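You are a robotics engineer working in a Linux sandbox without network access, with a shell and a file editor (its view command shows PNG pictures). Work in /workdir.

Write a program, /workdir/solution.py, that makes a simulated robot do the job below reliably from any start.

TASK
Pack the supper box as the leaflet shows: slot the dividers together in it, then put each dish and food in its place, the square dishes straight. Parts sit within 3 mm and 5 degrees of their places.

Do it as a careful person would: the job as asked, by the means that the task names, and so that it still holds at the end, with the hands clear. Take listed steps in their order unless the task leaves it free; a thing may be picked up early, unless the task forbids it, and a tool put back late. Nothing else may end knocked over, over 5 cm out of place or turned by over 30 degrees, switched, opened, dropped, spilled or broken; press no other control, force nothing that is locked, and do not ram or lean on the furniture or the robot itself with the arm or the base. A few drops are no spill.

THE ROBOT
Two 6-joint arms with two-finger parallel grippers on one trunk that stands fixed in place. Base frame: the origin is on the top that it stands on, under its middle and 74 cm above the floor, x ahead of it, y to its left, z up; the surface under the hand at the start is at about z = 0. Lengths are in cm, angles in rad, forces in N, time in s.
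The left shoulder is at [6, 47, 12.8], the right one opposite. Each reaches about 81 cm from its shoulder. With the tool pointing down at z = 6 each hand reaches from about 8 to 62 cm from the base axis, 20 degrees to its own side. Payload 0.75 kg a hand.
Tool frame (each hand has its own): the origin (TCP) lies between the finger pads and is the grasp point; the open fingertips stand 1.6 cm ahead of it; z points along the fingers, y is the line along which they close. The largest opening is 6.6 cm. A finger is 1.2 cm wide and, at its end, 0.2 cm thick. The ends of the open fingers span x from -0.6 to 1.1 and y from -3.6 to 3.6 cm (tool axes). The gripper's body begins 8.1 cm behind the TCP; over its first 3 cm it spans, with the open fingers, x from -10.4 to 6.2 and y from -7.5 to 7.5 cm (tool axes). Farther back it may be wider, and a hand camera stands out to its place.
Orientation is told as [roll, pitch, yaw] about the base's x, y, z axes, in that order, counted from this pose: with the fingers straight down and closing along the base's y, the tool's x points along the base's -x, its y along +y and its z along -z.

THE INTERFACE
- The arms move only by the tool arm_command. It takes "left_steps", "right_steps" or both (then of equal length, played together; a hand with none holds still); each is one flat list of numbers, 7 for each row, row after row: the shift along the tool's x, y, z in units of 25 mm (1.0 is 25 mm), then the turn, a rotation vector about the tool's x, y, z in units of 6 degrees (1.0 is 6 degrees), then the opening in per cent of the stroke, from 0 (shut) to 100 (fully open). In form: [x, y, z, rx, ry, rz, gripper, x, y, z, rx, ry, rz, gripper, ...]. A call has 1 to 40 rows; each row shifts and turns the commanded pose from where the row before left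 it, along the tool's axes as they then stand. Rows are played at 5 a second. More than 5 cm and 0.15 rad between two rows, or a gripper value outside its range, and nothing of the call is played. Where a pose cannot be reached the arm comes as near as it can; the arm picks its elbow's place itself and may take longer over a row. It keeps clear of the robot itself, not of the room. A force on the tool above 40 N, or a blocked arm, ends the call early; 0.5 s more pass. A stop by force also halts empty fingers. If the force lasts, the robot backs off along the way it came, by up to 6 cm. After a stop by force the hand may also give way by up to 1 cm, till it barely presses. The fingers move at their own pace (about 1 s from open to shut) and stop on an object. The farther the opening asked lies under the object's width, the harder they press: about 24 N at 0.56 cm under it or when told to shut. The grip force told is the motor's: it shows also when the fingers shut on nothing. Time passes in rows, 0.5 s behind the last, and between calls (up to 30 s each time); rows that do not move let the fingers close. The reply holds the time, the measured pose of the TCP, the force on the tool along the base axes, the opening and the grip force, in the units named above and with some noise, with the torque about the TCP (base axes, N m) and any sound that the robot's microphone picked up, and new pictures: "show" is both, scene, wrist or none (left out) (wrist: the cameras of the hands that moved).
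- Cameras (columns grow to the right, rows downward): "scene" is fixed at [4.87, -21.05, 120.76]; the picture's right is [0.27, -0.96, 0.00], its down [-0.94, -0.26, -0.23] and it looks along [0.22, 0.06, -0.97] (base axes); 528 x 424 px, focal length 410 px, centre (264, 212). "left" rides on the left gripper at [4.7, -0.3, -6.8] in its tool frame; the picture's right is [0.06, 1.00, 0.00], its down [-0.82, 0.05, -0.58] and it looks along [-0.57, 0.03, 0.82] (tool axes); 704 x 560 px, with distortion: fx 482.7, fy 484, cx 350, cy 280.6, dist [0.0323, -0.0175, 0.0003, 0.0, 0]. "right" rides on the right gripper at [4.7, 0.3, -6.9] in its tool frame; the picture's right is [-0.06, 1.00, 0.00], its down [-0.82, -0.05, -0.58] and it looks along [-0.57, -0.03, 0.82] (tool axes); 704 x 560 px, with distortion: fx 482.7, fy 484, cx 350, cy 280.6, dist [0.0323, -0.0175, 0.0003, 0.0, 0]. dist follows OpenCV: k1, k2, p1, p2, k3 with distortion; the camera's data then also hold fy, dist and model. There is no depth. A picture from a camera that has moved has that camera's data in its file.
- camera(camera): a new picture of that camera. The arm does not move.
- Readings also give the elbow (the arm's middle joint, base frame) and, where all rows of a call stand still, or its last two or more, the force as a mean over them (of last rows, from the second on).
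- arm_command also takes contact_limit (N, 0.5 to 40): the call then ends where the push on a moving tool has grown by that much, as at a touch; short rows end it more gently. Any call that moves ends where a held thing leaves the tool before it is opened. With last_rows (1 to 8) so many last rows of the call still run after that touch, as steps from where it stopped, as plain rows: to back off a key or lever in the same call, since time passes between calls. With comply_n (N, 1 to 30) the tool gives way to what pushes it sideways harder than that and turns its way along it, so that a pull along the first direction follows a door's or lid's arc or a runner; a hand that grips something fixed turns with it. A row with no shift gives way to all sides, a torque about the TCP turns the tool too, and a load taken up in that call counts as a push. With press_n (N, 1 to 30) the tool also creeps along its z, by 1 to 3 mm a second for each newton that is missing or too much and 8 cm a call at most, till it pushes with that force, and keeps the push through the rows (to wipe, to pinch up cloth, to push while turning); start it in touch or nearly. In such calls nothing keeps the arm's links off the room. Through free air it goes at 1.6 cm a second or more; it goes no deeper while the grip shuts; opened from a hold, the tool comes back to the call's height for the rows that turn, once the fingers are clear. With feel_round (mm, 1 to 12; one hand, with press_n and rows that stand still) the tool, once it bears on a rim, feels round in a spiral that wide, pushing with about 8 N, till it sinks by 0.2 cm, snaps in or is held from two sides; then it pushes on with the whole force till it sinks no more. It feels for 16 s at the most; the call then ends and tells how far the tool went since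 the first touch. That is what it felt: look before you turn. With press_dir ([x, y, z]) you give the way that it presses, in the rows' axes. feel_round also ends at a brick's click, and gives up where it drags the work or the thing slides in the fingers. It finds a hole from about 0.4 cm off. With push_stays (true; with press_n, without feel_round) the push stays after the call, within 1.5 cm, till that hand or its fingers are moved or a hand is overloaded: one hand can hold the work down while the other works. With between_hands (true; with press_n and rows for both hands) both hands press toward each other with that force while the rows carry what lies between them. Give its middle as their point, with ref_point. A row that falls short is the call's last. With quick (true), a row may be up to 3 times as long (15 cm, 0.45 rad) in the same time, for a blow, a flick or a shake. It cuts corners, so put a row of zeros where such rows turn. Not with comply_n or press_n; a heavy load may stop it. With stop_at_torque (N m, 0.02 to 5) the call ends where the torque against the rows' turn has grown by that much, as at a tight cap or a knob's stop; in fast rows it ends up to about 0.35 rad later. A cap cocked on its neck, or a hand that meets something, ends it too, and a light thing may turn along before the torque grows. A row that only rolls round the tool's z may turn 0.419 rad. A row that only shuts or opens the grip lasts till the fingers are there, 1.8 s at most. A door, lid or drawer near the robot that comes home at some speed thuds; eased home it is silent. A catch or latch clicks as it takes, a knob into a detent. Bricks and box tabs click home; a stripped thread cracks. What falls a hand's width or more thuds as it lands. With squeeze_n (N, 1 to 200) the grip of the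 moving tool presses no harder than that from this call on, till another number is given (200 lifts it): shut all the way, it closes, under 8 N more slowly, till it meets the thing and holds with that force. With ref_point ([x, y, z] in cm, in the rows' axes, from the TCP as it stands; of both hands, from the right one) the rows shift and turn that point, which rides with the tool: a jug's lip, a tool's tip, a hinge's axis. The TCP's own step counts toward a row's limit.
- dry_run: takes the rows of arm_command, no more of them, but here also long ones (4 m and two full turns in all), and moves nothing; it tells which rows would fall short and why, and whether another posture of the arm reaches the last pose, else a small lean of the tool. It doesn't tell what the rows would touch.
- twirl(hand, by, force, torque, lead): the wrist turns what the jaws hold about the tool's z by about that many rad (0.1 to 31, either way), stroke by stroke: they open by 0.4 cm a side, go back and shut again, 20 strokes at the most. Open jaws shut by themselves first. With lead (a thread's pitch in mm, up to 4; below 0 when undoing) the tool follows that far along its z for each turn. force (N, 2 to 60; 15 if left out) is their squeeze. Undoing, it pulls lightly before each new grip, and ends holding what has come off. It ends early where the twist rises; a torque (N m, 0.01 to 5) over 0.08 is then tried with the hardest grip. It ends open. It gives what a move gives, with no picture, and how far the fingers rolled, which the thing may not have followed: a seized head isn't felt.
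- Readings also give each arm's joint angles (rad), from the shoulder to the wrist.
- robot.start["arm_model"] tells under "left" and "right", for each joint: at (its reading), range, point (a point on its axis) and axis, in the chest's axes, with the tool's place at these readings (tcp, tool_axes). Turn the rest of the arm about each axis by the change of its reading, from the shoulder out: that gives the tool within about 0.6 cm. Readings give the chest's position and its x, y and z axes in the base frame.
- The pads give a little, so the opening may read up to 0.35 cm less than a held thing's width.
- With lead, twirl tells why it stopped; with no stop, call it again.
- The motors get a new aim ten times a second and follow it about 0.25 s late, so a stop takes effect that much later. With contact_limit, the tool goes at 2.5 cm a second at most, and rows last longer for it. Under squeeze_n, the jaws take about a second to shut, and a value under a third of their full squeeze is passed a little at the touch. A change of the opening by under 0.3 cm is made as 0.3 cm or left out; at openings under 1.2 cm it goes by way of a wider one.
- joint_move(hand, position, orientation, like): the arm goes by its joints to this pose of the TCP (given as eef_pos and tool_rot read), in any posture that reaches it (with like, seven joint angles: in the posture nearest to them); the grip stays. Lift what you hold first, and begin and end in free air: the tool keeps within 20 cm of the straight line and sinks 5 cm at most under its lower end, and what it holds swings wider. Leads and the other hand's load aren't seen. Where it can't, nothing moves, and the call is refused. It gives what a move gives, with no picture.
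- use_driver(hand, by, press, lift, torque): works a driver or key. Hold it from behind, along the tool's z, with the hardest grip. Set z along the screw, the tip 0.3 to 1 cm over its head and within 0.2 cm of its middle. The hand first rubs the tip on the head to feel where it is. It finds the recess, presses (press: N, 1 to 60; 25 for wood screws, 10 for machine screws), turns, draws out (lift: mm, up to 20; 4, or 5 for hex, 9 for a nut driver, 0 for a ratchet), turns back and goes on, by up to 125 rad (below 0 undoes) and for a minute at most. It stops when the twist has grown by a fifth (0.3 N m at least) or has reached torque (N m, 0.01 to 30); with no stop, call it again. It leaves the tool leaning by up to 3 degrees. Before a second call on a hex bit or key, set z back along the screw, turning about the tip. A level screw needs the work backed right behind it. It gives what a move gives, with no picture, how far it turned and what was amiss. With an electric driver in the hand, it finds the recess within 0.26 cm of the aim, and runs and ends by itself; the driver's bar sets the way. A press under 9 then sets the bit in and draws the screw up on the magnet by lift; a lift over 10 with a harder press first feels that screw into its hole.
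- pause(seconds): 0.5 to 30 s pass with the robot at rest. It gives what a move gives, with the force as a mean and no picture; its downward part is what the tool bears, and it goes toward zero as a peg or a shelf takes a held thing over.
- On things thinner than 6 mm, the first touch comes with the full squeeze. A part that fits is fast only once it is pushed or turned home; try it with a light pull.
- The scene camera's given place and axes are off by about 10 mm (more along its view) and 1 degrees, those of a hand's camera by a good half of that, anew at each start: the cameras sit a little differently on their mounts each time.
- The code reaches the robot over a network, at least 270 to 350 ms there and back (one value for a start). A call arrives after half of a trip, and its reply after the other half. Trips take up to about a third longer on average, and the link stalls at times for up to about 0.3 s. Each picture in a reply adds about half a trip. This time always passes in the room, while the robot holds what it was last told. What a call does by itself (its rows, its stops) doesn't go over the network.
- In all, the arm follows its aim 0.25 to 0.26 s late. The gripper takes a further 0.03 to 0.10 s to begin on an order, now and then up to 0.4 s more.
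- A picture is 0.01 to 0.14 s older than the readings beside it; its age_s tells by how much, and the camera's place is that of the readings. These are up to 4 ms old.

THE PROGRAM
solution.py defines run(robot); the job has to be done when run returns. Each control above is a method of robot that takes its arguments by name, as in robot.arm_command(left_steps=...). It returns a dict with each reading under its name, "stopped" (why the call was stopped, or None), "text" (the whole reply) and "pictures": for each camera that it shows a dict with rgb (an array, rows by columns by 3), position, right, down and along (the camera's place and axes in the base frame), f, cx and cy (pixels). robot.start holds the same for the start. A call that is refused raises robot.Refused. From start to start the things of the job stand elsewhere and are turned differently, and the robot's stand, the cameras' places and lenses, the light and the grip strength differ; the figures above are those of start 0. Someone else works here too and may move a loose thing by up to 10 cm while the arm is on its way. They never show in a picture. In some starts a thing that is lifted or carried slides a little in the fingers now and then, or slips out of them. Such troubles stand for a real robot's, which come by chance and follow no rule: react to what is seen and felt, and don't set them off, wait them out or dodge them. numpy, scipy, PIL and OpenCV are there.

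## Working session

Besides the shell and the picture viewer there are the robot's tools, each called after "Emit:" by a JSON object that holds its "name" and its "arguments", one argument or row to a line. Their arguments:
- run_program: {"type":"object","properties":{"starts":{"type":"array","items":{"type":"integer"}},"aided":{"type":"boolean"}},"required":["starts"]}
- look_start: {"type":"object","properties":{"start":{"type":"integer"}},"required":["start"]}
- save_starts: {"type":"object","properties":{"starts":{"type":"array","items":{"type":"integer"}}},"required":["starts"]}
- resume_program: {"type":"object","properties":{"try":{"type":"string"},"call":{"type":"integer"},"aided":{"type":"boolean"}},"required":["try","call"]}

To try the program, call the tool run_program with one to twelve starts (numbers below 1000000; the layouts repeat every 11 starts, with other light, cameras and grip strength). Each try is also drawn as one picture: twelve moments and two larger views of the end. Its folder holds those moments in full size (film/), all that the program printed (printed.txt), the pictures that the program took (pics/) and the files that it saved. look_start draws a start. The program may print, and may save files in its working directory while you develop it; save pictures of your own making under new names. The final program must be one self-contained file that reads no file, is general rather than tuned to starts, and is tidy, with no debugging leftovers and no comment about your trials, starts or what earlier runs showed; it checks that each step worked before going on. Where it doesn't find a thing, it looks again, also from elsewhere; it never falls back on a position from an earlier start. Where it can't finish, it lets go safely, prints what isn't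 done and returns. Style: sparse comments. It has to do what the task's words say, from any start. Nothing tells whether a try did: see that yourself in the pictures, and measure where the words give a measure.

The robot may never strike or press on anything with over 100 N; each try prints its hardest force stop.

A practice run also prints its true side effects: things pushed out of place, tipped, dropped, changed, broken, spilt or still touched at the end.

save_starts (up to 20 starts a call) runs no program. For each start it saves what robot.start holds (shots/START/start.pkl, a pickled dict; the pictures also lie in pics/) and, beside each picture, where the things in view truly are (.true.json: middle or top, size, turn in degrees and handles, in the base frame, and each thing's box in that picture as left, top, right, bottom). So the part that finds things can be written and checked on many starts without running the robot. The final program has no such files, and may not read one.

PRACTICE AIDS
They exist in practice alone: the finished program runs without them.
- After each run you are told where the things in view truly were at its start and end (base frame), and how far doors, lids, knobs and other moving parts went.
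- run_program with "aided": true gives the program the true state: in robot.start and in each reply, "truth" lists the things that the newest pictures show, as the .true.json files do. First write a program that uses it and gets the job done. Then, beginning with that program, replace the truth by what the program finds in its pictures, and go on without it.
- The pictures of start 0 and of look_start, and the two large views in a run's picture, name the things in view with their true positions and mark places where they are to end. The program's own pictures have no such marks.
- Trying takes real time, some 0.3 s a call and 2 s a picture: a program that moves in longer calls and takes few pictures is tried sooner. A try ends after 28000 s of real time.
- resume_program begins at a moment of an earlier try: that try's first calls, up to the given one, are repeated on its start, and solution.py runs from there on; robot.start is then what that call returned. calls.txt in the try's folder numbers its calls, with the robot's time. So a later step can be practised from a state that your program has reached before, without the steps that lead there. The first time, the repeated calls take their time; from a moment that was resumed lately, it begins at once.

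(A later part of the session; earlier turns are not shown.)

```bash
cd /workdir; grep -v " step \| anchor \| press \| settle \| swing " runs/038_start44/log.txt | cut -c1-170
```

```text
241 t609 r0 deliver short divider right 1.55 0.20
249 t631 r21 watch short divider 0.96 True <38.59 -19.05 11.44 y23.0 t10.2> [-0.39 -0.16 0.38] [-0.04 -0.13 0.21] TRUE d[0.03 0.1 0.06] y0.3 t10
251 t637 r27 hover 0 [[ 0.02 -0.03 -0.08] [ 0.02 -0.04 -0.03]] False
256 t649 r39 watch short divider 0.97 True <39.01 -18.26 7.99 y22.2 t9.0> [ 0.11 -0.02 0.02] [-0.28 0.97 -1.11] TRUE d[-0.05 0.18 0.01] y1.2 t10
258 t654 r44 hover 0 [[ 0.1 -0.06 0.11] [ 0.1 0.03 0.16]] False
263 t666 r55 watch short divider 0.96 True <38.71 -18.29 8.13 y23.9 t10.6> [-0.15 -0. -0.05] [-0.03 -0.62 0.31] TRUE d[0.1 0.13 0.07] y0.4 t11
265 t670 r59 hover 0 [[-0. 0.01 -0.04] [-0. 0.04 -0. ]] True
272 t697 r90 watch short divider 0.98 True <38.44 -18.47 5.85 y24.3 t2.0> [0.04 0.02 0.12] [-0.05 -2.05 1.04] TRUE d[0.07 0.16 0.05] y0.1 t2
273 t698 r92 ends [[ 8.92 0.15 -0.46] [-8.87 -0.12 0.19]]
273 t698 r92 over 0.87 left 10.00 <25.93 -3.78 4.40 y112.9 t170.0>
285 t727 r126 deliver short divider right 5.26 -0.03
293 t749 r144 watch short divider 0.95 True <37.87 -19.68 11.53 y-157.3 t5.7> [ 0.27 0.29 -0.02] [ 0.13 -4.6 -0.21] TRUE d[-0.01 -0.14 0.07] y0.3 t6
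296 t757 r150 hover 1 [[-0.06 -0.01 0.1 ] [-0.06 -0.02 0.06]] False
301 t766 r159 watch short divider 0.95 True <38.71 -18.29 8.16 y-156.4 t10.1> [-0.03 -0.02 0.04] [-0.02 0.46 0.65] TRUE d[-0.05 -0.13 0.04] y-0.6 t10
304 t772 r163 hover 1 [[ 0.05 -0.03 0.04] [ 0.05 0.06 0.11]] True
311 t796 r188 watch short divider 0.94 True <38.30 -18.53 5.63 y-156.7 t0.7> [ 0.24 -0.02 0.07] [ 0.09 0.74 -0.12] TRUE d[ 0.01 -0.04 0.07] y-0.2 t1
312 t798 r189 ends [[-8.86 -0.05 -0.25] [ 8.94 -0.02 -0.49]]
326 t824 r210 examine short divider 0.78 <38.63 -18.28 5.20 y-157.0 t2.1> TRUE d[ 0.06 -0.06 -0. ] y-0.0 t2
326 t824 r210 miss short divider [-0.02 -0.1 2.8 ] [0. 2.06 0.05] 0
326 t824 r210 seat -2.85 3.02
326 t824 r210 over 0.04 right 0.00 <41.36 -17.22 4.20 y-67.0 t180.0>
345 t858 r233 examine short divider 0.91 <38.78 -18.33 4.22 y-157.1 t3.8> TRUE d[ 0.12 -0.09 -0.02] y0.1 t4
345 t858 r233 miss short divider [-0.04 0.02 1.82] [-0.03 -3.85 -0.07] 1
345 t858 r233 seat 3.20 2.26
345 t858 r233 over 0.15 right 0.00 <35.70 -19.52 4.20 y-67.1 t180.0>
370 t903 r269 examine short divider 0.84 <39.16 -17.99 2.39 y-157.1 t0.0> TRUE d[0.57 0.03 0.01] y-0.1 t0
370 t903 r269 miss short divider [-0.58 -0.06 -0.01] [-0.03 -0.02 0.06] 2
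375 t919 r279 examine short divider 0.95 <34.20 19.62 2.35 y-98.1 t0.7> TRUE d[-0.02 0.3 0.05] y-0.0 t0
375 t919 r279 miss short divider [-10.6 -27.53 -0.05] [ 0.61 0.38 59. ] 0
375 t919 r279 choose short divider 6.07 5.26 right 50.03 [-0.54 0. 0.05] 0.60
381 t937 r288 take short divider 1.00 1.00 <34.36 19.60 2.44 y-98.0 t0.7> [-0. 0.17 0.1 -0. -0. 0. ] TRUE d[-0.02 0.13 -0.04] y-0.0 t0
386 t947 r293 gripped 0.55 0.60 [-0.23 0.12 0.17 0. -0.01 0. ]
387 t950 r296 deliver short divider right 3.51 0.07
396 t978 r322 watch short divider 0.97 True <33.51 -11.25 10.64 y-155.1 t11.0> [ 0.03 -0.02 0.07] [0.07 0.64 0.1 ] TRUE d[-0.02 0.06 -0.14] y0.0 t11
398 t983 r327 hover 0 [[-0.02 0.03 0.21] [-0.02 0.04 0.09]] True
403 t1000 r345 watch short divider 0.96 True <35.25 -9.94 8.25 y-157.1 t9.4> [ 0.05 -0.01 0.05] [ 0.02 -0.16 -0.16] TRUE d[-0.05 0.11 -0.15] y0.1 t9
404 t1003 r347 hover 0 [[ 0.03 0.07 -0.05] [ 0.03 0.1 -0.03]] True
411 t1027 r380 watch short divider 0.90 True <35.36 -9.86 4.92 y-157.4 t2.7> [ 0.19 0.27 -0.15] [ 0.08 2.71 -0.34] TRUE d[-0.16 -0.2 0.08] y0.4 t3
412 t1028 r382 ends [[-8.81 0.25 -0.58] [ 8.97 -0.02 -1.47]]
420 t1048 r396 examine short divider 0.90 <35.42 -9.60 5.03 y-157.4 t2.9> TRUE d[0.09 0.04 0.07] y-0.2 t3
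420 t1048 r396 miss short divider [-0.09 0.03 2.63] [-0.16 2.86 0.16] 0
420 t1048 r396 seat -3.20 2.96
420 t1048 r396 over 0.25 right 0.00 <38.38 -8.39 4.20 y112.4 t180.0>
444 t1092 r433 examine short divider 0.96 <35.10 -9.77 2.38 y-157.5 t0.2> TRUE d[-0.35 0.04 0.02] y-0.1 t0
444 t1092 r433 miss short divider [ 0.36 0.03 -0.02] [-0.03 0.15 0.1 ] 1
```

```bash
cd /workdir; ls; ls src dev runs | head -100; wc -l src/*.py; cat dev/build.sh; cat solution.py
```

```text
dev
pics
runs
shots
solution.py
src
start0
w
dev:
__pycache__
ba1.py
base0.py
build.sh
calls.py
crop.py
data.py
ed.py
fing.py
fit0.py
fitshape.py
harness.py
jit.py
kin.py
model0.py
mont.py
off.py
plot.py
rec.py
shapes0.py
show.py
sol.py
tspot.py
tspot2.py
x1.py
x2.py
x3.py
x4.py

runs:
002_start1
003_start0
004_start6
004_start8
005_start19
005_start30
005_start8
006_start5
006_start8
007_start8
008_start8
009_start0
009_start5
010_start0
011_start0
012_start0
012_start3
013_start1
013_start10
013_start2
013_start4
013_start5
013_start6
013_start7
013_start8
013_start9
014_start1
015_start8
015_start9
016_start8
017_start8
018_start8
019_start8
020_start8
021_start0
021_start2
021_start6
021_start8
021_start9
022_start22
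022_start23
022_start24
022_start25
022_start26
022_start27
022_start28
022_start29
022_start30
022_start31
022_start32
023_start26
024_start31
025_start33
025_start34
025_start35
025_start36
025_start37
025_start38
025_start39
025_start40
025_start41
025_start42
025_start43
026_start33
027_start40
028_start41
029_start44
029_start45
029_start46
  139 src/10_geometry.py
  238 src/20_arm.py
  207 src/30_view.py
   98 src/40_box.py
  257 src/50_things.py
  185 src/60_motion.py
  269 src/70_job.py
  357 src/80_packer.py
   39 src/90_run.py
 1789 total
#!/bin/sh
cd /workdir; cat src/*.py > dev/sol.py
cat >> dev/sol.py <<'F'


def note(*a):
    pass
F
import sys; sys.path.insert(0,'/workdir/dev'); import harness
def body(p):
    for t in p.things[1:3]: p.pack(t)
def run(robot): harness.go(robot,resume=('037_start44',241),body=body,troubles=3)
```

```bash
cd /workdir; cat src/10_geometry.py src/20_arm.py src/30_view.py
```

```text
"""Packs the supper box: dividers, then dishes, then foods, as the leaflet shows.

Each arm first calibrates its joints and its camera on the rim of the box. Things are then
found by colour, located by fitting their outlines, and checked after they are put down.
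Lengths are in cm, angles in rad, poses are 4 x 4 matrices; the table top is z = 0.
"""
import functools
import itertools
from dataclasses import dataclass, field

import cv2
import numpy as np
from scipy.spatial.transform import Rotation

DEG = np.pi / 180
X, Y, Z = range(3)


class Trouble(Exception):
    """A step did not work out."""


# ---------------------------------------------------------------- geometry

def first(pair):
    return pair[0]


def shift(x=0.0, y=0.0, z=0.0):
    pose = np.eye(4)
    pose[:3, 3] = x, y, z
    return pose


def turn(axis, angle):
    """Rotation about a coordinate axis, for one angle or an array of them."""
    i, j = (axis + 1) % 3, (axis + 2) % 3
    pose = np.zeros(np.shape(angle) + (4, 4))
    pose[..., axis, axis] = pose[..., 3, 3] = 1
    pose[..., i, i] = pose[..., j, j] = np.cos(angle)
    pose[..., j, i] = np.sin(angle)
    pose[..., i, j] = -pose[..., j, i]
    return pose


def motion(step):
    """The pose of a shift and a rotation vector."""
    pose = shift(*step[:3])
    pose[:3, :3] = cv2.Rodrigues(np.array(step[3:], float))[0]
    return pose


def inverse(pose):
    return np.linalg.inv(pose)


def offset(start, end):
    """The shift and rotation vector that lead from start to end, in the axes of start."""
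    step = inverse(start) @ end
    return np.r_[step[:3, 3], Rotation.from_matrix(step[:3, :3]).as_rotvec()]


def moved(pose, points):
    return points @ np.swapaxes(pose[..., :3, :3], -1, -2) + pose[..., None, :3, 3]


def flat(x, y, yaw, z=0.0):
    return shift(x, y, z) @ turn(Z, yaw)


def heading(pose):
    return np.arctan2(pose[1, 0], pose[0, 0])


def level(pose):
    return flat(*pose[:2, 3], heading(pose))


def lean(pose):
    return np.arccos(np.clip(pose[2, 2], -1, 1))


def length(vectors):
    return np.linalg.norm(vectors, axis=-1)


def unit(vectors):
    return vectors / np.maximum(length(vectors), 1e-9)[..., None]


def grid(*axes):
    return np.array(list(itertools.product(*axes)), float)


def corners(size):
    return grid(*[(-s / 2, s / 2) for s in size])


def carried(pose, blocks):
    return [(pose @ at, half) for at, half in blocks]


def block(x, y, z, *half):
    """A box from its middle and three half sizes, or an upright cylinder from a radius and a half height."""
    return shift(x, y, z), np.array(half, float)


def distance_to(blocks, centres, radii=0.0):
    """The least distance of each set of balls from the blocks."""
    least = np.full(centres.shape[:-2], np.inf)
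    for pose, half in blocks:
        local = np.abs(moved(inverse(pose), centres))
        beyond = (local if len(half) == 3 else np.stack([length(local[..., :2]), local[..., 2]], -1)) - half
        least = np.minimum(least, (length(np.maximum(beyond, 0)) + np.minimum(beyond.max(-1), 0) - radii).min(-1))
    return least


def blocked(blocks, eyes, points):
    """For each eye and point, whether a block lies between them."""
    hit = np.zeros(np.broadcast_shapes(eyes.shape, points.shape)[:-1], bool)
    for pose, half in blocks:
        half = half if len(half) == 3 else half[[0, 0, 1]] * [0.9, 0.9, 1]
        start, end = moved(inverse(pose), eyes), moved(inverse(pose), points)
        times = (np.array([-half, half]).reshape(2, *[1] * hit.ndim, 3) - start) / (end - start + 1e-9)
        hit |= np.maximum(times.min(0).max(-1), 0) < np.minimum(times.max(0).min(-1), 0.99)
    return hit


def robust_fit(misses, start, spread, tolerance, rounds=5):
    """Gauss-Newton with Cauchy weights and a prior of the given widths about zero."""
    values = np.array(start, float)
    for _ in range(rounds):
        errors = misses(values)
        slopes = np.array([misses(values + step) - errors for step in np.diag(spread) * 1e-4]) * 1e4
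        weighted = slopes / (tolerance ** 2 + errors ** 2)
        values -= spread * np.linalg.solve(weighted @ slopes.T + np.eye(len(values)),
                                           weighted @ errors + values / spread)
    return values


# ---------------------------------------------------------------- arm

# The tool frame used here has its origin between the fingertips.
TIP = shift(0.36, 0, 1.55)
UPPER_ARM, FOREARM, WRIST = (5.96, 0, 30.0), 30.0, 19.97
JOINT_LOW = np.array([-2.9, -1.3, 0.6, -1.6, 0.25, -2.95])
JOINT_HIGH = np.array([2.9, 1.16, 2.75, 1.6, 2.1, 2.95])
SWING = np.array([0.5, 1.8, -2.0, 0.9, 0.9, 0.7]) * DEG
WIDEST_BAND = np.array([0.07, 1.5, 0.45, 0.1, 0.1, 0.05]) * DEG
STIFFNESS = np.array([200, 230, 230, 90, 115, 40]) * 100  # N cm per rad
ROW_UNITS = np.array([2.5] * 3 + [6 * DEG] * 3)
FULL_OPENING = 6.6
PARKED = np.array([0.0, -0.55, 2.0, 0.0, 1.45, 0.0])

# One finger as cross-sections: z, least and most x, inner and outer y from the pad.
FINGER = np.array([[0.0, -0.51, 0.5, 0.0, 0.17], [-5.2, -2.37, 1.52, 0.51, 2.47],
                   [-6.0, -2.7, 2.2, 0.58, 2.6], [-7.2, -3.15, 2.55, 0.65, 2.7]])
# Rail, camera, motor and bracket of the gripper as balls: x, y, z, radius.
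GRIPPER = np.array([(-0.4, y, -11.8, 2.6) for y in np.linspace(-5.8, 5.8, 5)]
                   + [(-0.4, y, -8.8, 2.2) for y in (-4.4, -2, 2, 4.4)]
                   + [(4.8, 0, -9.4, 1.4), (2.6, 0, -10.2, 1.2), (-8.2, 0, -14.6, 3.2), (-4.5, 0, -15.5, 2.2),
                      (-0.4, 0, -15.5, 3.4), (-0.4, 0, -19, 3.6), (-0.4, 0, -22, 4.2)])


def links(joints):
    """Upper arm, forearm and TCP as seen from the shoulder."""
    q = np.moveaxis(joints, -1, 0)
    upper = turn(Z, q[0]) @ turn(Y, q[1])
    fore = upper @ shift(*UPPER_ARM) @ turn(Y, q[2])
    tcp = fore @ shift(z=FOREARM) @ turn(Z, q[3]) @ turn(Y, q[4]) @ turn(Z, q[5]) @ shift(z=WRIST)
    return upper, fore, tcp


def joints_for(tcp):
    wrist = tcp[..., :3, 3] - WRIST * tcp[..., :3, 2]
    upper, crook = np.hypot(UPPER_ARM[0], UPPER_ARM[2]), np.arctan2(UPPER_ARM[0], UPPER_ARM[2])
    bend = np.arccos(np.clip((length(wrist) ** 2 - upper ** 2 - FOREARM ** 2) / (2 * upper * FOREARM), -1, 1))
    waist = np.arctan2(wrist[..., 1], wrist[..., 0])
    shoulder = (np.arctan2(length(wrist[..., :2]), wrist[..., 2]) - crook
                - np.arctan2(FOREARM * np.sin(bend), upper + FOREARM * np.cos(bend)))
    rest = turn(Y, -shoulder - bend - crook) @ turn(Z, -waist) @ tcp
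    return np.stack([waist, shoulder, bend + crook, np.arctan2(rest[..., 1, 2], rest[..., 0, 2]),
                     np.arccos(np.clip(rest[..., 2, 2], -1, 1)), np.arctan2(rest[..., 2, 1], -rest[..., 2, 0])], -1)


def outreach(joints):
    """How far the wrist is from the waist's axis."""
    shoulder, elbow = joints[..., 1], joints[..., 2]
    return UPPER_ARM[0] * np.cos(shoulder) + UPPER_ARM[2] * np.sin(shoulder) + FOREARM * np.sin(shoulder + elbow)


def within_limits(joints):
    return ((joints > JOINT_LOW) & (joints < JOINT_HIGH)).all(-1) & (outreach(joints) > 8)


def bearing(joints):
    """How far the aim must lead the joints for each newton with which the hand is to push down."""
    return (links(joints)[2] - links(joints + 1e-5 * np.eye(6))[2])[:, 2, 3] / 1e-5 / STIFFNESS


def pointing(yaw, tilt=0.0):
    """Fingers down, then tipped about their closing axis toward the heading yaw."""
    return turn(Z, yaw) @ turn(Y, np.pi - tilt)


def finger_points(opening, sides, depths, across=2):
    x0, x1, y0, y1 = (np.interp(depths, -FINGER[:, 0], column) for column in FINGER.T[1:])
    return np.vstack([np.c_[x, side * (opening / 2 + y), -np.asarray(depths)]
                      for side in sides for x in np.linspace(x0, x1, across) for y in (y0, y1)])


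def hand_balls(opening, fine=False):
    depths = np.r_[np.linspace(0, 4, 11), 5.2, 7.2] if fine else np.linspace(0, 7.2, 7)
    points = finger_points(opening, (1, -1), depths, 2 + fine)
    return np.vstack([points, GRIPPER[:, :3]]), np.r_[np.zeros(len(points)), GRIPPER[:, 3]]


class Arm:
    """One arm with its camera. Its joints have friction, so each is led beyond its goal."""

    def __init__(self, robot, name):
        self.robot, self.name = robot, name
        self.shoulder = shift(6, 47 if name == 'left' else -47, 12.8)
        self.read(robot.start)
        picture = robot.start['pictures'][name]
        camera = shift(*picture['position'])
        camera[:3, :3] = Rotation.from_matrix(np.c_[picture['right'], picture['down'], picture['along']]).as_matrix()
        self.given_mount = inverse(self.tcp @ TIP) @ camera
        self.lens = np.array([[picture['f'], 0, picture['cx']], [0, picture['fy'], picture['cy']], [0, 0, 1]])
        self.size = picture['rgb'].shape[1::-1]
        self.undistortion = cv2.initUndistortRectifyMap(self.lens, np.array(picture['dist'], float), None,
                                                        self.lens, self.size, cv2.CV_32FC1)
        self.set_errors(np.zeros(18))
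        self.aim, self.sag, self.band, self.way = self.tcp, np.zeros(6), np.zeros(6), np.zeros(6)
        self.jaws = self.opening
        self.held, self.hold, self.width = None, None, None
        self.gain = np.full(3, 1 / 150)

    def set_errors(self, errors):
        """Joint zeros, the stand and the camera mount, six numbers each."""
        self.errors = errors
        self.base = self.shoulder @ motion(errors[6:12])
        self.mount = motion(errors[12:]) @ self.given_mount

    def read(self, reply):
        self.reply = reply
        self.tcp = shift(*reply[self.name + '_eef_pos']) @ np.diag([-1.0, 1, -1, 1])
        self.tcp[:3, :3] = Rotation.from_euler('xyz', reply[self.name + '_tool_rot']).as_matrix() @ self.tcp[:3, :3]
        self.joints = joints_for(inverse(self.shoulder) @ self.tcp)
        self.opening = reply[self.name + '_opening']

    def tool(self, joints=None):
        """Where the fingertips truly are at these readings."""
        return self.base @ links((self.joints if joints is None else joints) + self.errors[:6])[2] @ TIP

    def load(self):
        return self.tool() @ self.hold

    def solve(self, tool):
        return joints_for(inverse(self.base) @ tool @ inverse(TIP)) - self.errors[:6]

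    def balls(self, joints=None):
        """Centres and radii of balls that cover the load, the hand, the forearm and the upper arm."""
        upper, fore, tcp = (self.base @ link
                            for link in links((self.joints if joints is None else joints) + self.errors[:6]))
        along, (hand, radii) = np.linspace(0.15, 1, 6)[:, None], hand_balls(self.opening)
        load = moved(self.hold, self.held.kind.hull) if self.held else np.zeros((0, 3))
        centres = np.concatenate([moved(tcp @ TIP, np.vstack([load, hand])),
                                  moved(fore, along * [0, 0, FOREARM]), moved(upper, along * UPPER_ARM)], -2)
        return centres, np.r_[np.zeros(len(load)), radii, np.full(12, 4.5)]

    def play(self, aims, **options):
        """Sends joint aims as rows."""
        for k in range(0, len(aims), 40):
            aim, steps = self.aim, []
            for joints in aims[k:k + 40]:
                row = np.round(offset(aim, self.shoulder @ links(joints)[2]) / ROW_UNITS, 4)
                aim = aim @ motion(row * ROW_UNITS)
                steps += [*row.tolist(), round(float(np.clip(self.jaws / FULL_OPENING, 0, 1)) * 100, 1)]
            try:
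                self.read(self.robot.arm_command(**{self.name + '_steps': steps}, **options))
            except self.robot.Refused as refusal:
                raise Trouble(f'a move of the {self.name} arm was refused ({refusal})') from refusal
            self.aim = aim
            if self.reply['stopped'] or 'out of reach' in self.reply['text']:
                self.aim, self.way = self.tcp, np.zeros(6)
                raise Trouble(f'the {self.name} arm was stopped ({self.reply["stopped"] or "out of reach"})')

    def aimed(self):
        return joints_for(inverse(self.shoulder) @ self.aim)

    def follow(self, path, pace=3.5, learn=0.0, force=0.0):
        """Goes through the joint positions of path at pace cm a row, pushing down with force."""
        aims, here, last = [], self.joints, self.aimed()
        for goal in path:
            way = np.where(np.abs(goal - here) > 0.03 * DEG, np.sign(goal - here), self.way)
            lead = self.sag + way * self.band + force * bearing(goal)
            if (way != self.way).any():
                aims.append(last := here + lead)
            here, aim, self.way = goal, goal + lead, way
            steps = np.diff(links(np.linspace(last, aim, 21))[2], axis=0) * 20
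            rows = max(length(steps[:, :3, 3]).max() / pace, length(steps[:, :3, :3].reshape(20, 9)).max() / 0.195)
            aims += list(np.linspace(last, aim, int(rows) + 2)[1:])
            last = aim
        self.play(aims)
        self.sag = np.clip(self.sag + learn * (here - self.joints), -3 * DEG, 3 * DEG)

    def swing(self):
        """Moves the joints slowly to and fro, which shows the middle and the width of their dead bands here."""
        middle, leads = self.joints + self.sag, []
        for way in (1, -1):
            self.play(np.linspace(self.aimed(), middle + way * SWING, 8)[1:])
            leads.append(self.aimed() - self.joints)
        self.sag, self.way = np.mean(leads, 0), -np.sign(SWING)
        self.band = np.minimum(np.abs(leads[0] - leads[1]) / 2, WIDEST_BAND)
        note('swing', self.name, self.sag / DEG, self.band / DEG)

    def line(self, start, end):
        step = offset(start, end)
        parts = int(max(length(step[:3]) / 1.5, length(step[3:]) / 0.1)) + 1
        return self.solve(np.array([start @ motion(step * k / parts) for k in range(1, parts + 1)]))

    def slide(self, *tools, pace=1.2, learn=0.7, force=0.0):
        """Goes through the tool poses on straight lines."""
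        path = np.vstack([self.line(*pair) for pair in zip((self.tool(),) + tools, tools)])
        if np.abs(np.diff(np.vstack([self.joints, path]), axis=0)).max() > 0.6:
            raise Trouble(f'the {self.name} arm has no straight way')
        self.follow(path, pace, learn, force)

    def nudge(self, tool, tries=1):
        """Shifts the aim by what the hand lacks to tool, which leaves the friction in the joints as it is."""
        for _ in range(tries):
            step = (self.shoulder @ links(self.solve(tool))[2] - self.tcp)[:3, 3]
            if length(step) < 0.15:
                break
            rows = int(length(step) / 0.5) + 1
            aims = np.array([shift(*step * k / rows) @ self.aim for k in range(1, rows + 1)])
            self.play(joints_for(inverse(self.shoulder) @ aims))

    def feel(self, step, wiggle):
        """Shifts the aim slowly by step, with a loose grip, while the hand rolls to and fro by wiggle."""
        aims = [shift(*step * k / 64) @ self.aim @ turn(Z, wiggle * np.sin(k * np.pi / 4)) for k in range(1, 65)]
        self.play(joints_for(inverse(self.shoulder) @ aims), squeeze_n=9)

    def settle(self, pose, hold, points, slack, way=(0, 0, -1)):
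        """Comes along a way until the points of a thing at hold in the hand are within slack of their places at pose."""
        tool = pose @ inverse(hold)
        for k in range(6):
            self.slide(shift(*np.multiply(way, -0.6)) @ tool, tool, pace=0.4, learn=0.6)
            miss = moved(inverse(pose) @ self.tool() @ hold, points) - points
            note('settle', self.name, k, np.abs(miss).max(0))
            if (np.abs(miss) < np.multiply(slack, 1 + k / 6)).all():
                break

    def press(self, lowest, most):
        """Pushes straight down, with up to most newtons, till the fingertips are at lowest or sink no more."""
        start, force = self.tool(), 6
        while force <= most and self.tool()[2, 3] > lowest and self.reply[self.name + '_ft_force'][2] < 29:
            height = self.tool()[2, 3]
            joints = self.solve(shift(z=height - 0.25 - start[2, 3]) @ start)
            self.play(np.linspace(self.aimed(), joints + self.sag + force * bearing(joints), 4)[1:])
            force += 4 * (height - self.tool()[2, 3] < 0.15)
            note('press', force, (self.tool() - start)[:3, 3], self.reply[self.name + '_ft_force'])

    def relax(self):
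        """Aims at the middle of the dead bands, where the joints neither push nor creep."""
        self.play(np.linspace(self.aimed(), self.joints + self.sag, 4)[1:])
        self.way = np.zeros(6)

    def set_jaws(self, opening, squeeze=200):
        self.jaws = opening
        self.play([self.aimed()] * 2, squeeze_n=squeeze)

    def picture(self):
        self.play([self.aimed()], show='wrist')
        return View(self, self.reply['pictures'][self.name]['rgb'])


# ---------------------------------------------------------------- pictures

BRIGHTER, LESS_RED = np.full(3, 1 / 3), np.array([-1.0, 1, 0])
MAP_CELL = 0.5
MAP = np.dstack(np.meshgrid(np.arange(-3, 73, MAP_CELL), np.arange(-68, 58, MAP_CELL), [0]))


@functools.lru_cache(60)
def tint(view, colour):
    """How well each pixel fits a range of hue, saturation, value and chroma, from 0 to 1."""
    smooth = cv2.GaussianBlur(view.rgb * np.float32(view.arm.gain), (0, 0), 1.2)
    hue, saturation, value = cv2.split(cv2.cvtColor(smooth, cv2.COLOR_RGB2HSV))
    fit, channels = 1, ((hue + 60) % 360 - 60, saturation, value, saturation * value)
    for channel, (low, high), soft in zip(channels, colour, (3, 0.08, 0.2, 0.12)):
        fit = fit * np.clip(0.5 + np.minimum(channel - low, high - channel) / soft, 0, 1)
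    return fit


def project(lens, points):
    return points[..., :2] / np.maximum(points[..., 2:], 0.3) * lens.diagonal()[:2] + lens[:2, 2]


def sample(image, pixels):
    if not pixels.size:
        return np.zeros(pixels.shape[:2] + image.shape[2:])
    pixels = pixels.astype(np.float32)
    return cv2.remap(image, pixels[..., 0], pixels[..., 1], cv2.INTER_LINEAR, borderMode=cv2.BORDER_REPLICATE)


def fill(mask, pixels, value=1):
    cv2.fillConvexPoly(mask, cv2.convexHull(np.clip(np.round(pixels), -9999, 9999).astype(np.int32)), value)


def draw_fingers(mask, lens, tool, opening):
    """Marks the fingers of a gripper whose tool frame is given in the camera's frame."""
    for side, depths in itertools.product((1, -1), ((0, 5.2), (5.2, 7.2))):
        fill(mask, project(lens, moved(tool, finger_points(opening, [side], depths))))


def finger_mask(arm, opening, margin):
    mask = np.zeros(arm.size[::-1], np.uint8)
    draw_fingers(mask, arm.lens, inverse(arm.mount), opening)
    mask[[0, -1]] = mask[:, [0, -1]] = 1
    return cv2.dilate(mask, np.ones((2 * margin + 1,) * 2, np.uint8))


def marked(mask, pixels):
    column, row = np.moveaxis(np.clip(pixels, 0, np.array(mask.shape[::-1]) - 1).astype(int), -1, 0)
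    return mask[row, column] > 0


def view_weight(rays):
    """Higher for rays to a camera that is near and overhead."""
    return 40 * np.maximum(rays[..., 2], 0) / (rays ** 2).sum(-1) * np.minimum(40 / length(rays), 1)


def peak(values):
    """Where each row is highest, between its samples, and how high."""
    rows, best = np.arange(len(values)), values[:, 1:-1].argmax(1) + 1
    before, top, after = (values[rows, best + k] for k in (-1, 0, 1))
    return best + np.clip((before - after) / np.minimum(2 * (before - 2 * top + after), -1e-9), -0.5, 0.5), top


def strokes(segments, spacing):
    """Points and directions along segments (start, end, colour weights of the edge)."""
    points, tangents, weights = [], [], []
    for start, end, weight in segments:
        run = np.subtract(end, start)
        count = int(length(run) / spacing) + 1
        points.append(start + (np.arange(count)[:, None] + 0.5) / count * run)
        tangents.append(np.tile(unit(run), (count, 1)))
        weights.append(np.tile(weight, (count, 1)))
    return np.vstack(points), np.vstack(tangents), np.vstack(weights)


@dataclass
class Matches:
    """Points of a model and the edges found for them in a picture."""
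    lens: np.ndarray
    points: np.ndarray
    pixels: np.ndarray
    normals: np.ndarray
    sought: int

    def misses(self, pose):
        return ((project(self.lens, moved(pose, self.points)) - self.pixels) * self.normals).sum(1)


class View:
    """An undistorted picture of a hand camera."""

    def __init__(self, arm, rgb):
        self.arm, self.joints, self.opening, self.lens = arm, arm.joints, arm.opening, arm.lens
        self.rgb = cv2.remap(rgb, *arm.undistortion, cv2.INTER_CUBIC, borderMode=cv2.BORDER_REPLICATE)
        self.correction, self.mate = np.eye(4), None
        self.hide()

    @property
    def camera(self):
        return self.correction @ self.arm.tool(self.joints) @ self.arm.mount

    def hide(self, other=None):
        """Masks the camera's own fingers and, if the other arm is given, both arms; mate is that arm's joints."""
        self.hidden = finger_mask(self.arm, self.opening, 6)
        if other:
            back, mask = inverse(self.camera), np.zeros_like(self.hidden)
            draw_fingers(mask, self.lens, back @ other.tool(self.mate), other.opening)
            centres, radii = (np.concatenate([theirs, own[-12:]])
                              for theirs, own in zip(other.balls(self.mate), self.arm.balls(self.joints)))
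            for centre, radius in zip(moved(back, centres), radii):
                if radius and centre[2] > radius:
                    fill(mask, project(self.lens, centre + corners([1.7 * radius] * 3)))
            self.hidden |= cv2.dilate(mask, np.ones((9, 9), np.uint8))

    def cover(self, blocks):
        for pose, half in blocks:
            mask = np.zeros_like(self.hidden)
            fill(mask, self.pixels(moved(pose, corners(2 * half))))
            self.hidden |= cv2.dilate(mask, np.ones((5, 5), np.uint8))

    def pixels(self, points):
        return project(self.lens, moved(inverse(self.camera), points))

    def sees(self, points):
        return ~marked(self.hidden, self.pixels(points)) & (moved(inverse(self.camera), points)[..., 2] > 3)

    def weight(self, points):
        return view_weight(self.camera[:3, 3] - points)

    def from_above(self, image, height):
        """The image laid on a level plane, and where that plane is seen."""
        points = MAP + [0, 0, height]
        seen = self.sees(points)
        return sample(np.float32(image), self.pixels(points)) * seen, seen

    def match(self, pose, points, tangents, reach, strength, masked=True):
        """Seeks edges across the outline of a model whose pose is given in the camera's frame.

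        strength rates the places on lines that run outward across it; an edge rates over 1."""
        pixels = project(self.lens, moved(pose, points))
        along = unit(project(self.lens, moved(pose, points + 0.01 * tangents)) - pixels)
        normals = along[:, ::-1] * [1, -1]
        lines = pixels[:, None] + np.arange(-reach - 1.5, reach + 1.6, 0.5)[:, None] * normals[:, None]
        colours = np.mean([sample(self.rgb, lines + k * along[:, None]) for k in (-1.5, -0.5, 0.5, 1.5)], 0)
        rating = strength(lines, colours)
        sought = (moved(pose, points)[:, 2] > 2) & (pixels > 5).all(1) & (pixels < np.subtract(self.arm.size, 6)).all(1)
        if masked:
            rating[marked(self.hidden, lines[:, 2:-2])] = 0
            sought &= ~marked(self.hidden, pixels)
        place, top = peak(rating)
        good = sought & (top > 1)
        found = pixels + (place[:, None] / 2 - reach - 0.5) * normals
        return Matches(self.lens, points[good], found[good], normals[good], sought.sum())

    def match_segments(self, pose, segments, spacing, reach, blocks=(), masked=True):
        """Matches straight edges (start, end, the colour weights that rise across it)."""
        outline = strokes(segments, spacing)
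        points, tangents, weights = (part[~blocked(blocks, inverse(pose)[None, :3, 3], outline[0])] for part in outline)

        def strength(_, colours):
            signal = ((102 * (colours / 255) ** 2.2 if reach <= 6 else colours / 8) * weights[:, None]).sum(2)
            return signal[:, 4:] - signal[:, :-4]

        return self.match(pose, points, tangents, reach, strength, masked)


def refine(pose, spread, reaches, eyes, seek, play=0.0, frame=np.eye(4)):
    """Fits a pose to edges. eyes are (view, camera pose), spread the prior's widths along the axes of frame.

    Each camera may be off by play. Returns the pose, the share of the sought points that lie
    on an edge, and the matches."""
    spread = np.maximum(np.r_[spread, np.tile([play, play, 2 * play], len(eyes) * (play > 0))], 1e-5)
    backs, values = [inverse(camera) for _, camera in eyes], np.zeros(len(spread))
    centre = shift(*(pose - frame)[:3, 3]) @ frame
    attitude = inverse(centre) @ pose

    def seen(v):
        trial = centre @ motion(v[:6]) @ attitude
        return [shift(*v[6 + 3 * k:9 + 3 * k]) @ back @ trial for k, back in enumerate(backs)]

    def misses(v):
        return np.concatenate([m.misses(at) for m, at in zip(matches, seen(v))])

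    for reach in reaches:
        matches = [seek(view, at, reach) for (view, _), at in zip(eyes, seen(values))]
        values = robust_fit(misses, values, spread, max(reach / 4, 0.8), 4)
    share = (np.abs(misses(values)) < 1.4).sum() / max(sum(m.sought for m in matches), 20)
    return centre @ motion(values[:6]) @ attitude, share, matches


def rectangles(chart, size, rim, steps, count):
    """The level poses at which a rectangle is most filled, and its surround least, in a chart."""
    radius = int((length(np.array(size)) / 2 + rim) / MAP_CELL)
    points = np.dstack(np.meshgrid(*[np.arange(-radius, radius + 1) * MAP_CELL] * 2))
    scores = []
    for yaw in np.arange(steps) * np.pi / steps:
        beyond = (np.abs(points @ turn(Z, yaw)[:2, :2]) - np.array(size) / 2).max(2)
        inside, around = beyond < 0, (beyond > rim / 3) & (beyond < rim)
        kernel = np.float32(inside / inside.sum() - around / around.sum())
        scores.append(cv2.filter2D(np.float32(chart), -1, kernel, borderType=cv2.BORDER_CONSTANT))
    best, poses = np.max(scores, 0), []
    for _ in range(count):
        row, column = np.unravel_index(best.argmax(), best.shape)
        poses.append(flat(*MAP[row, column, :2], np.argmax([score[row, column] for score in scores]) * np.pi / steps))
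        best[(np.abs(moved(inverse(poses[-1]), MAP)[..., :2]) < np.array(size) / 2 + rim).all(2)] = -9
    return poses
```

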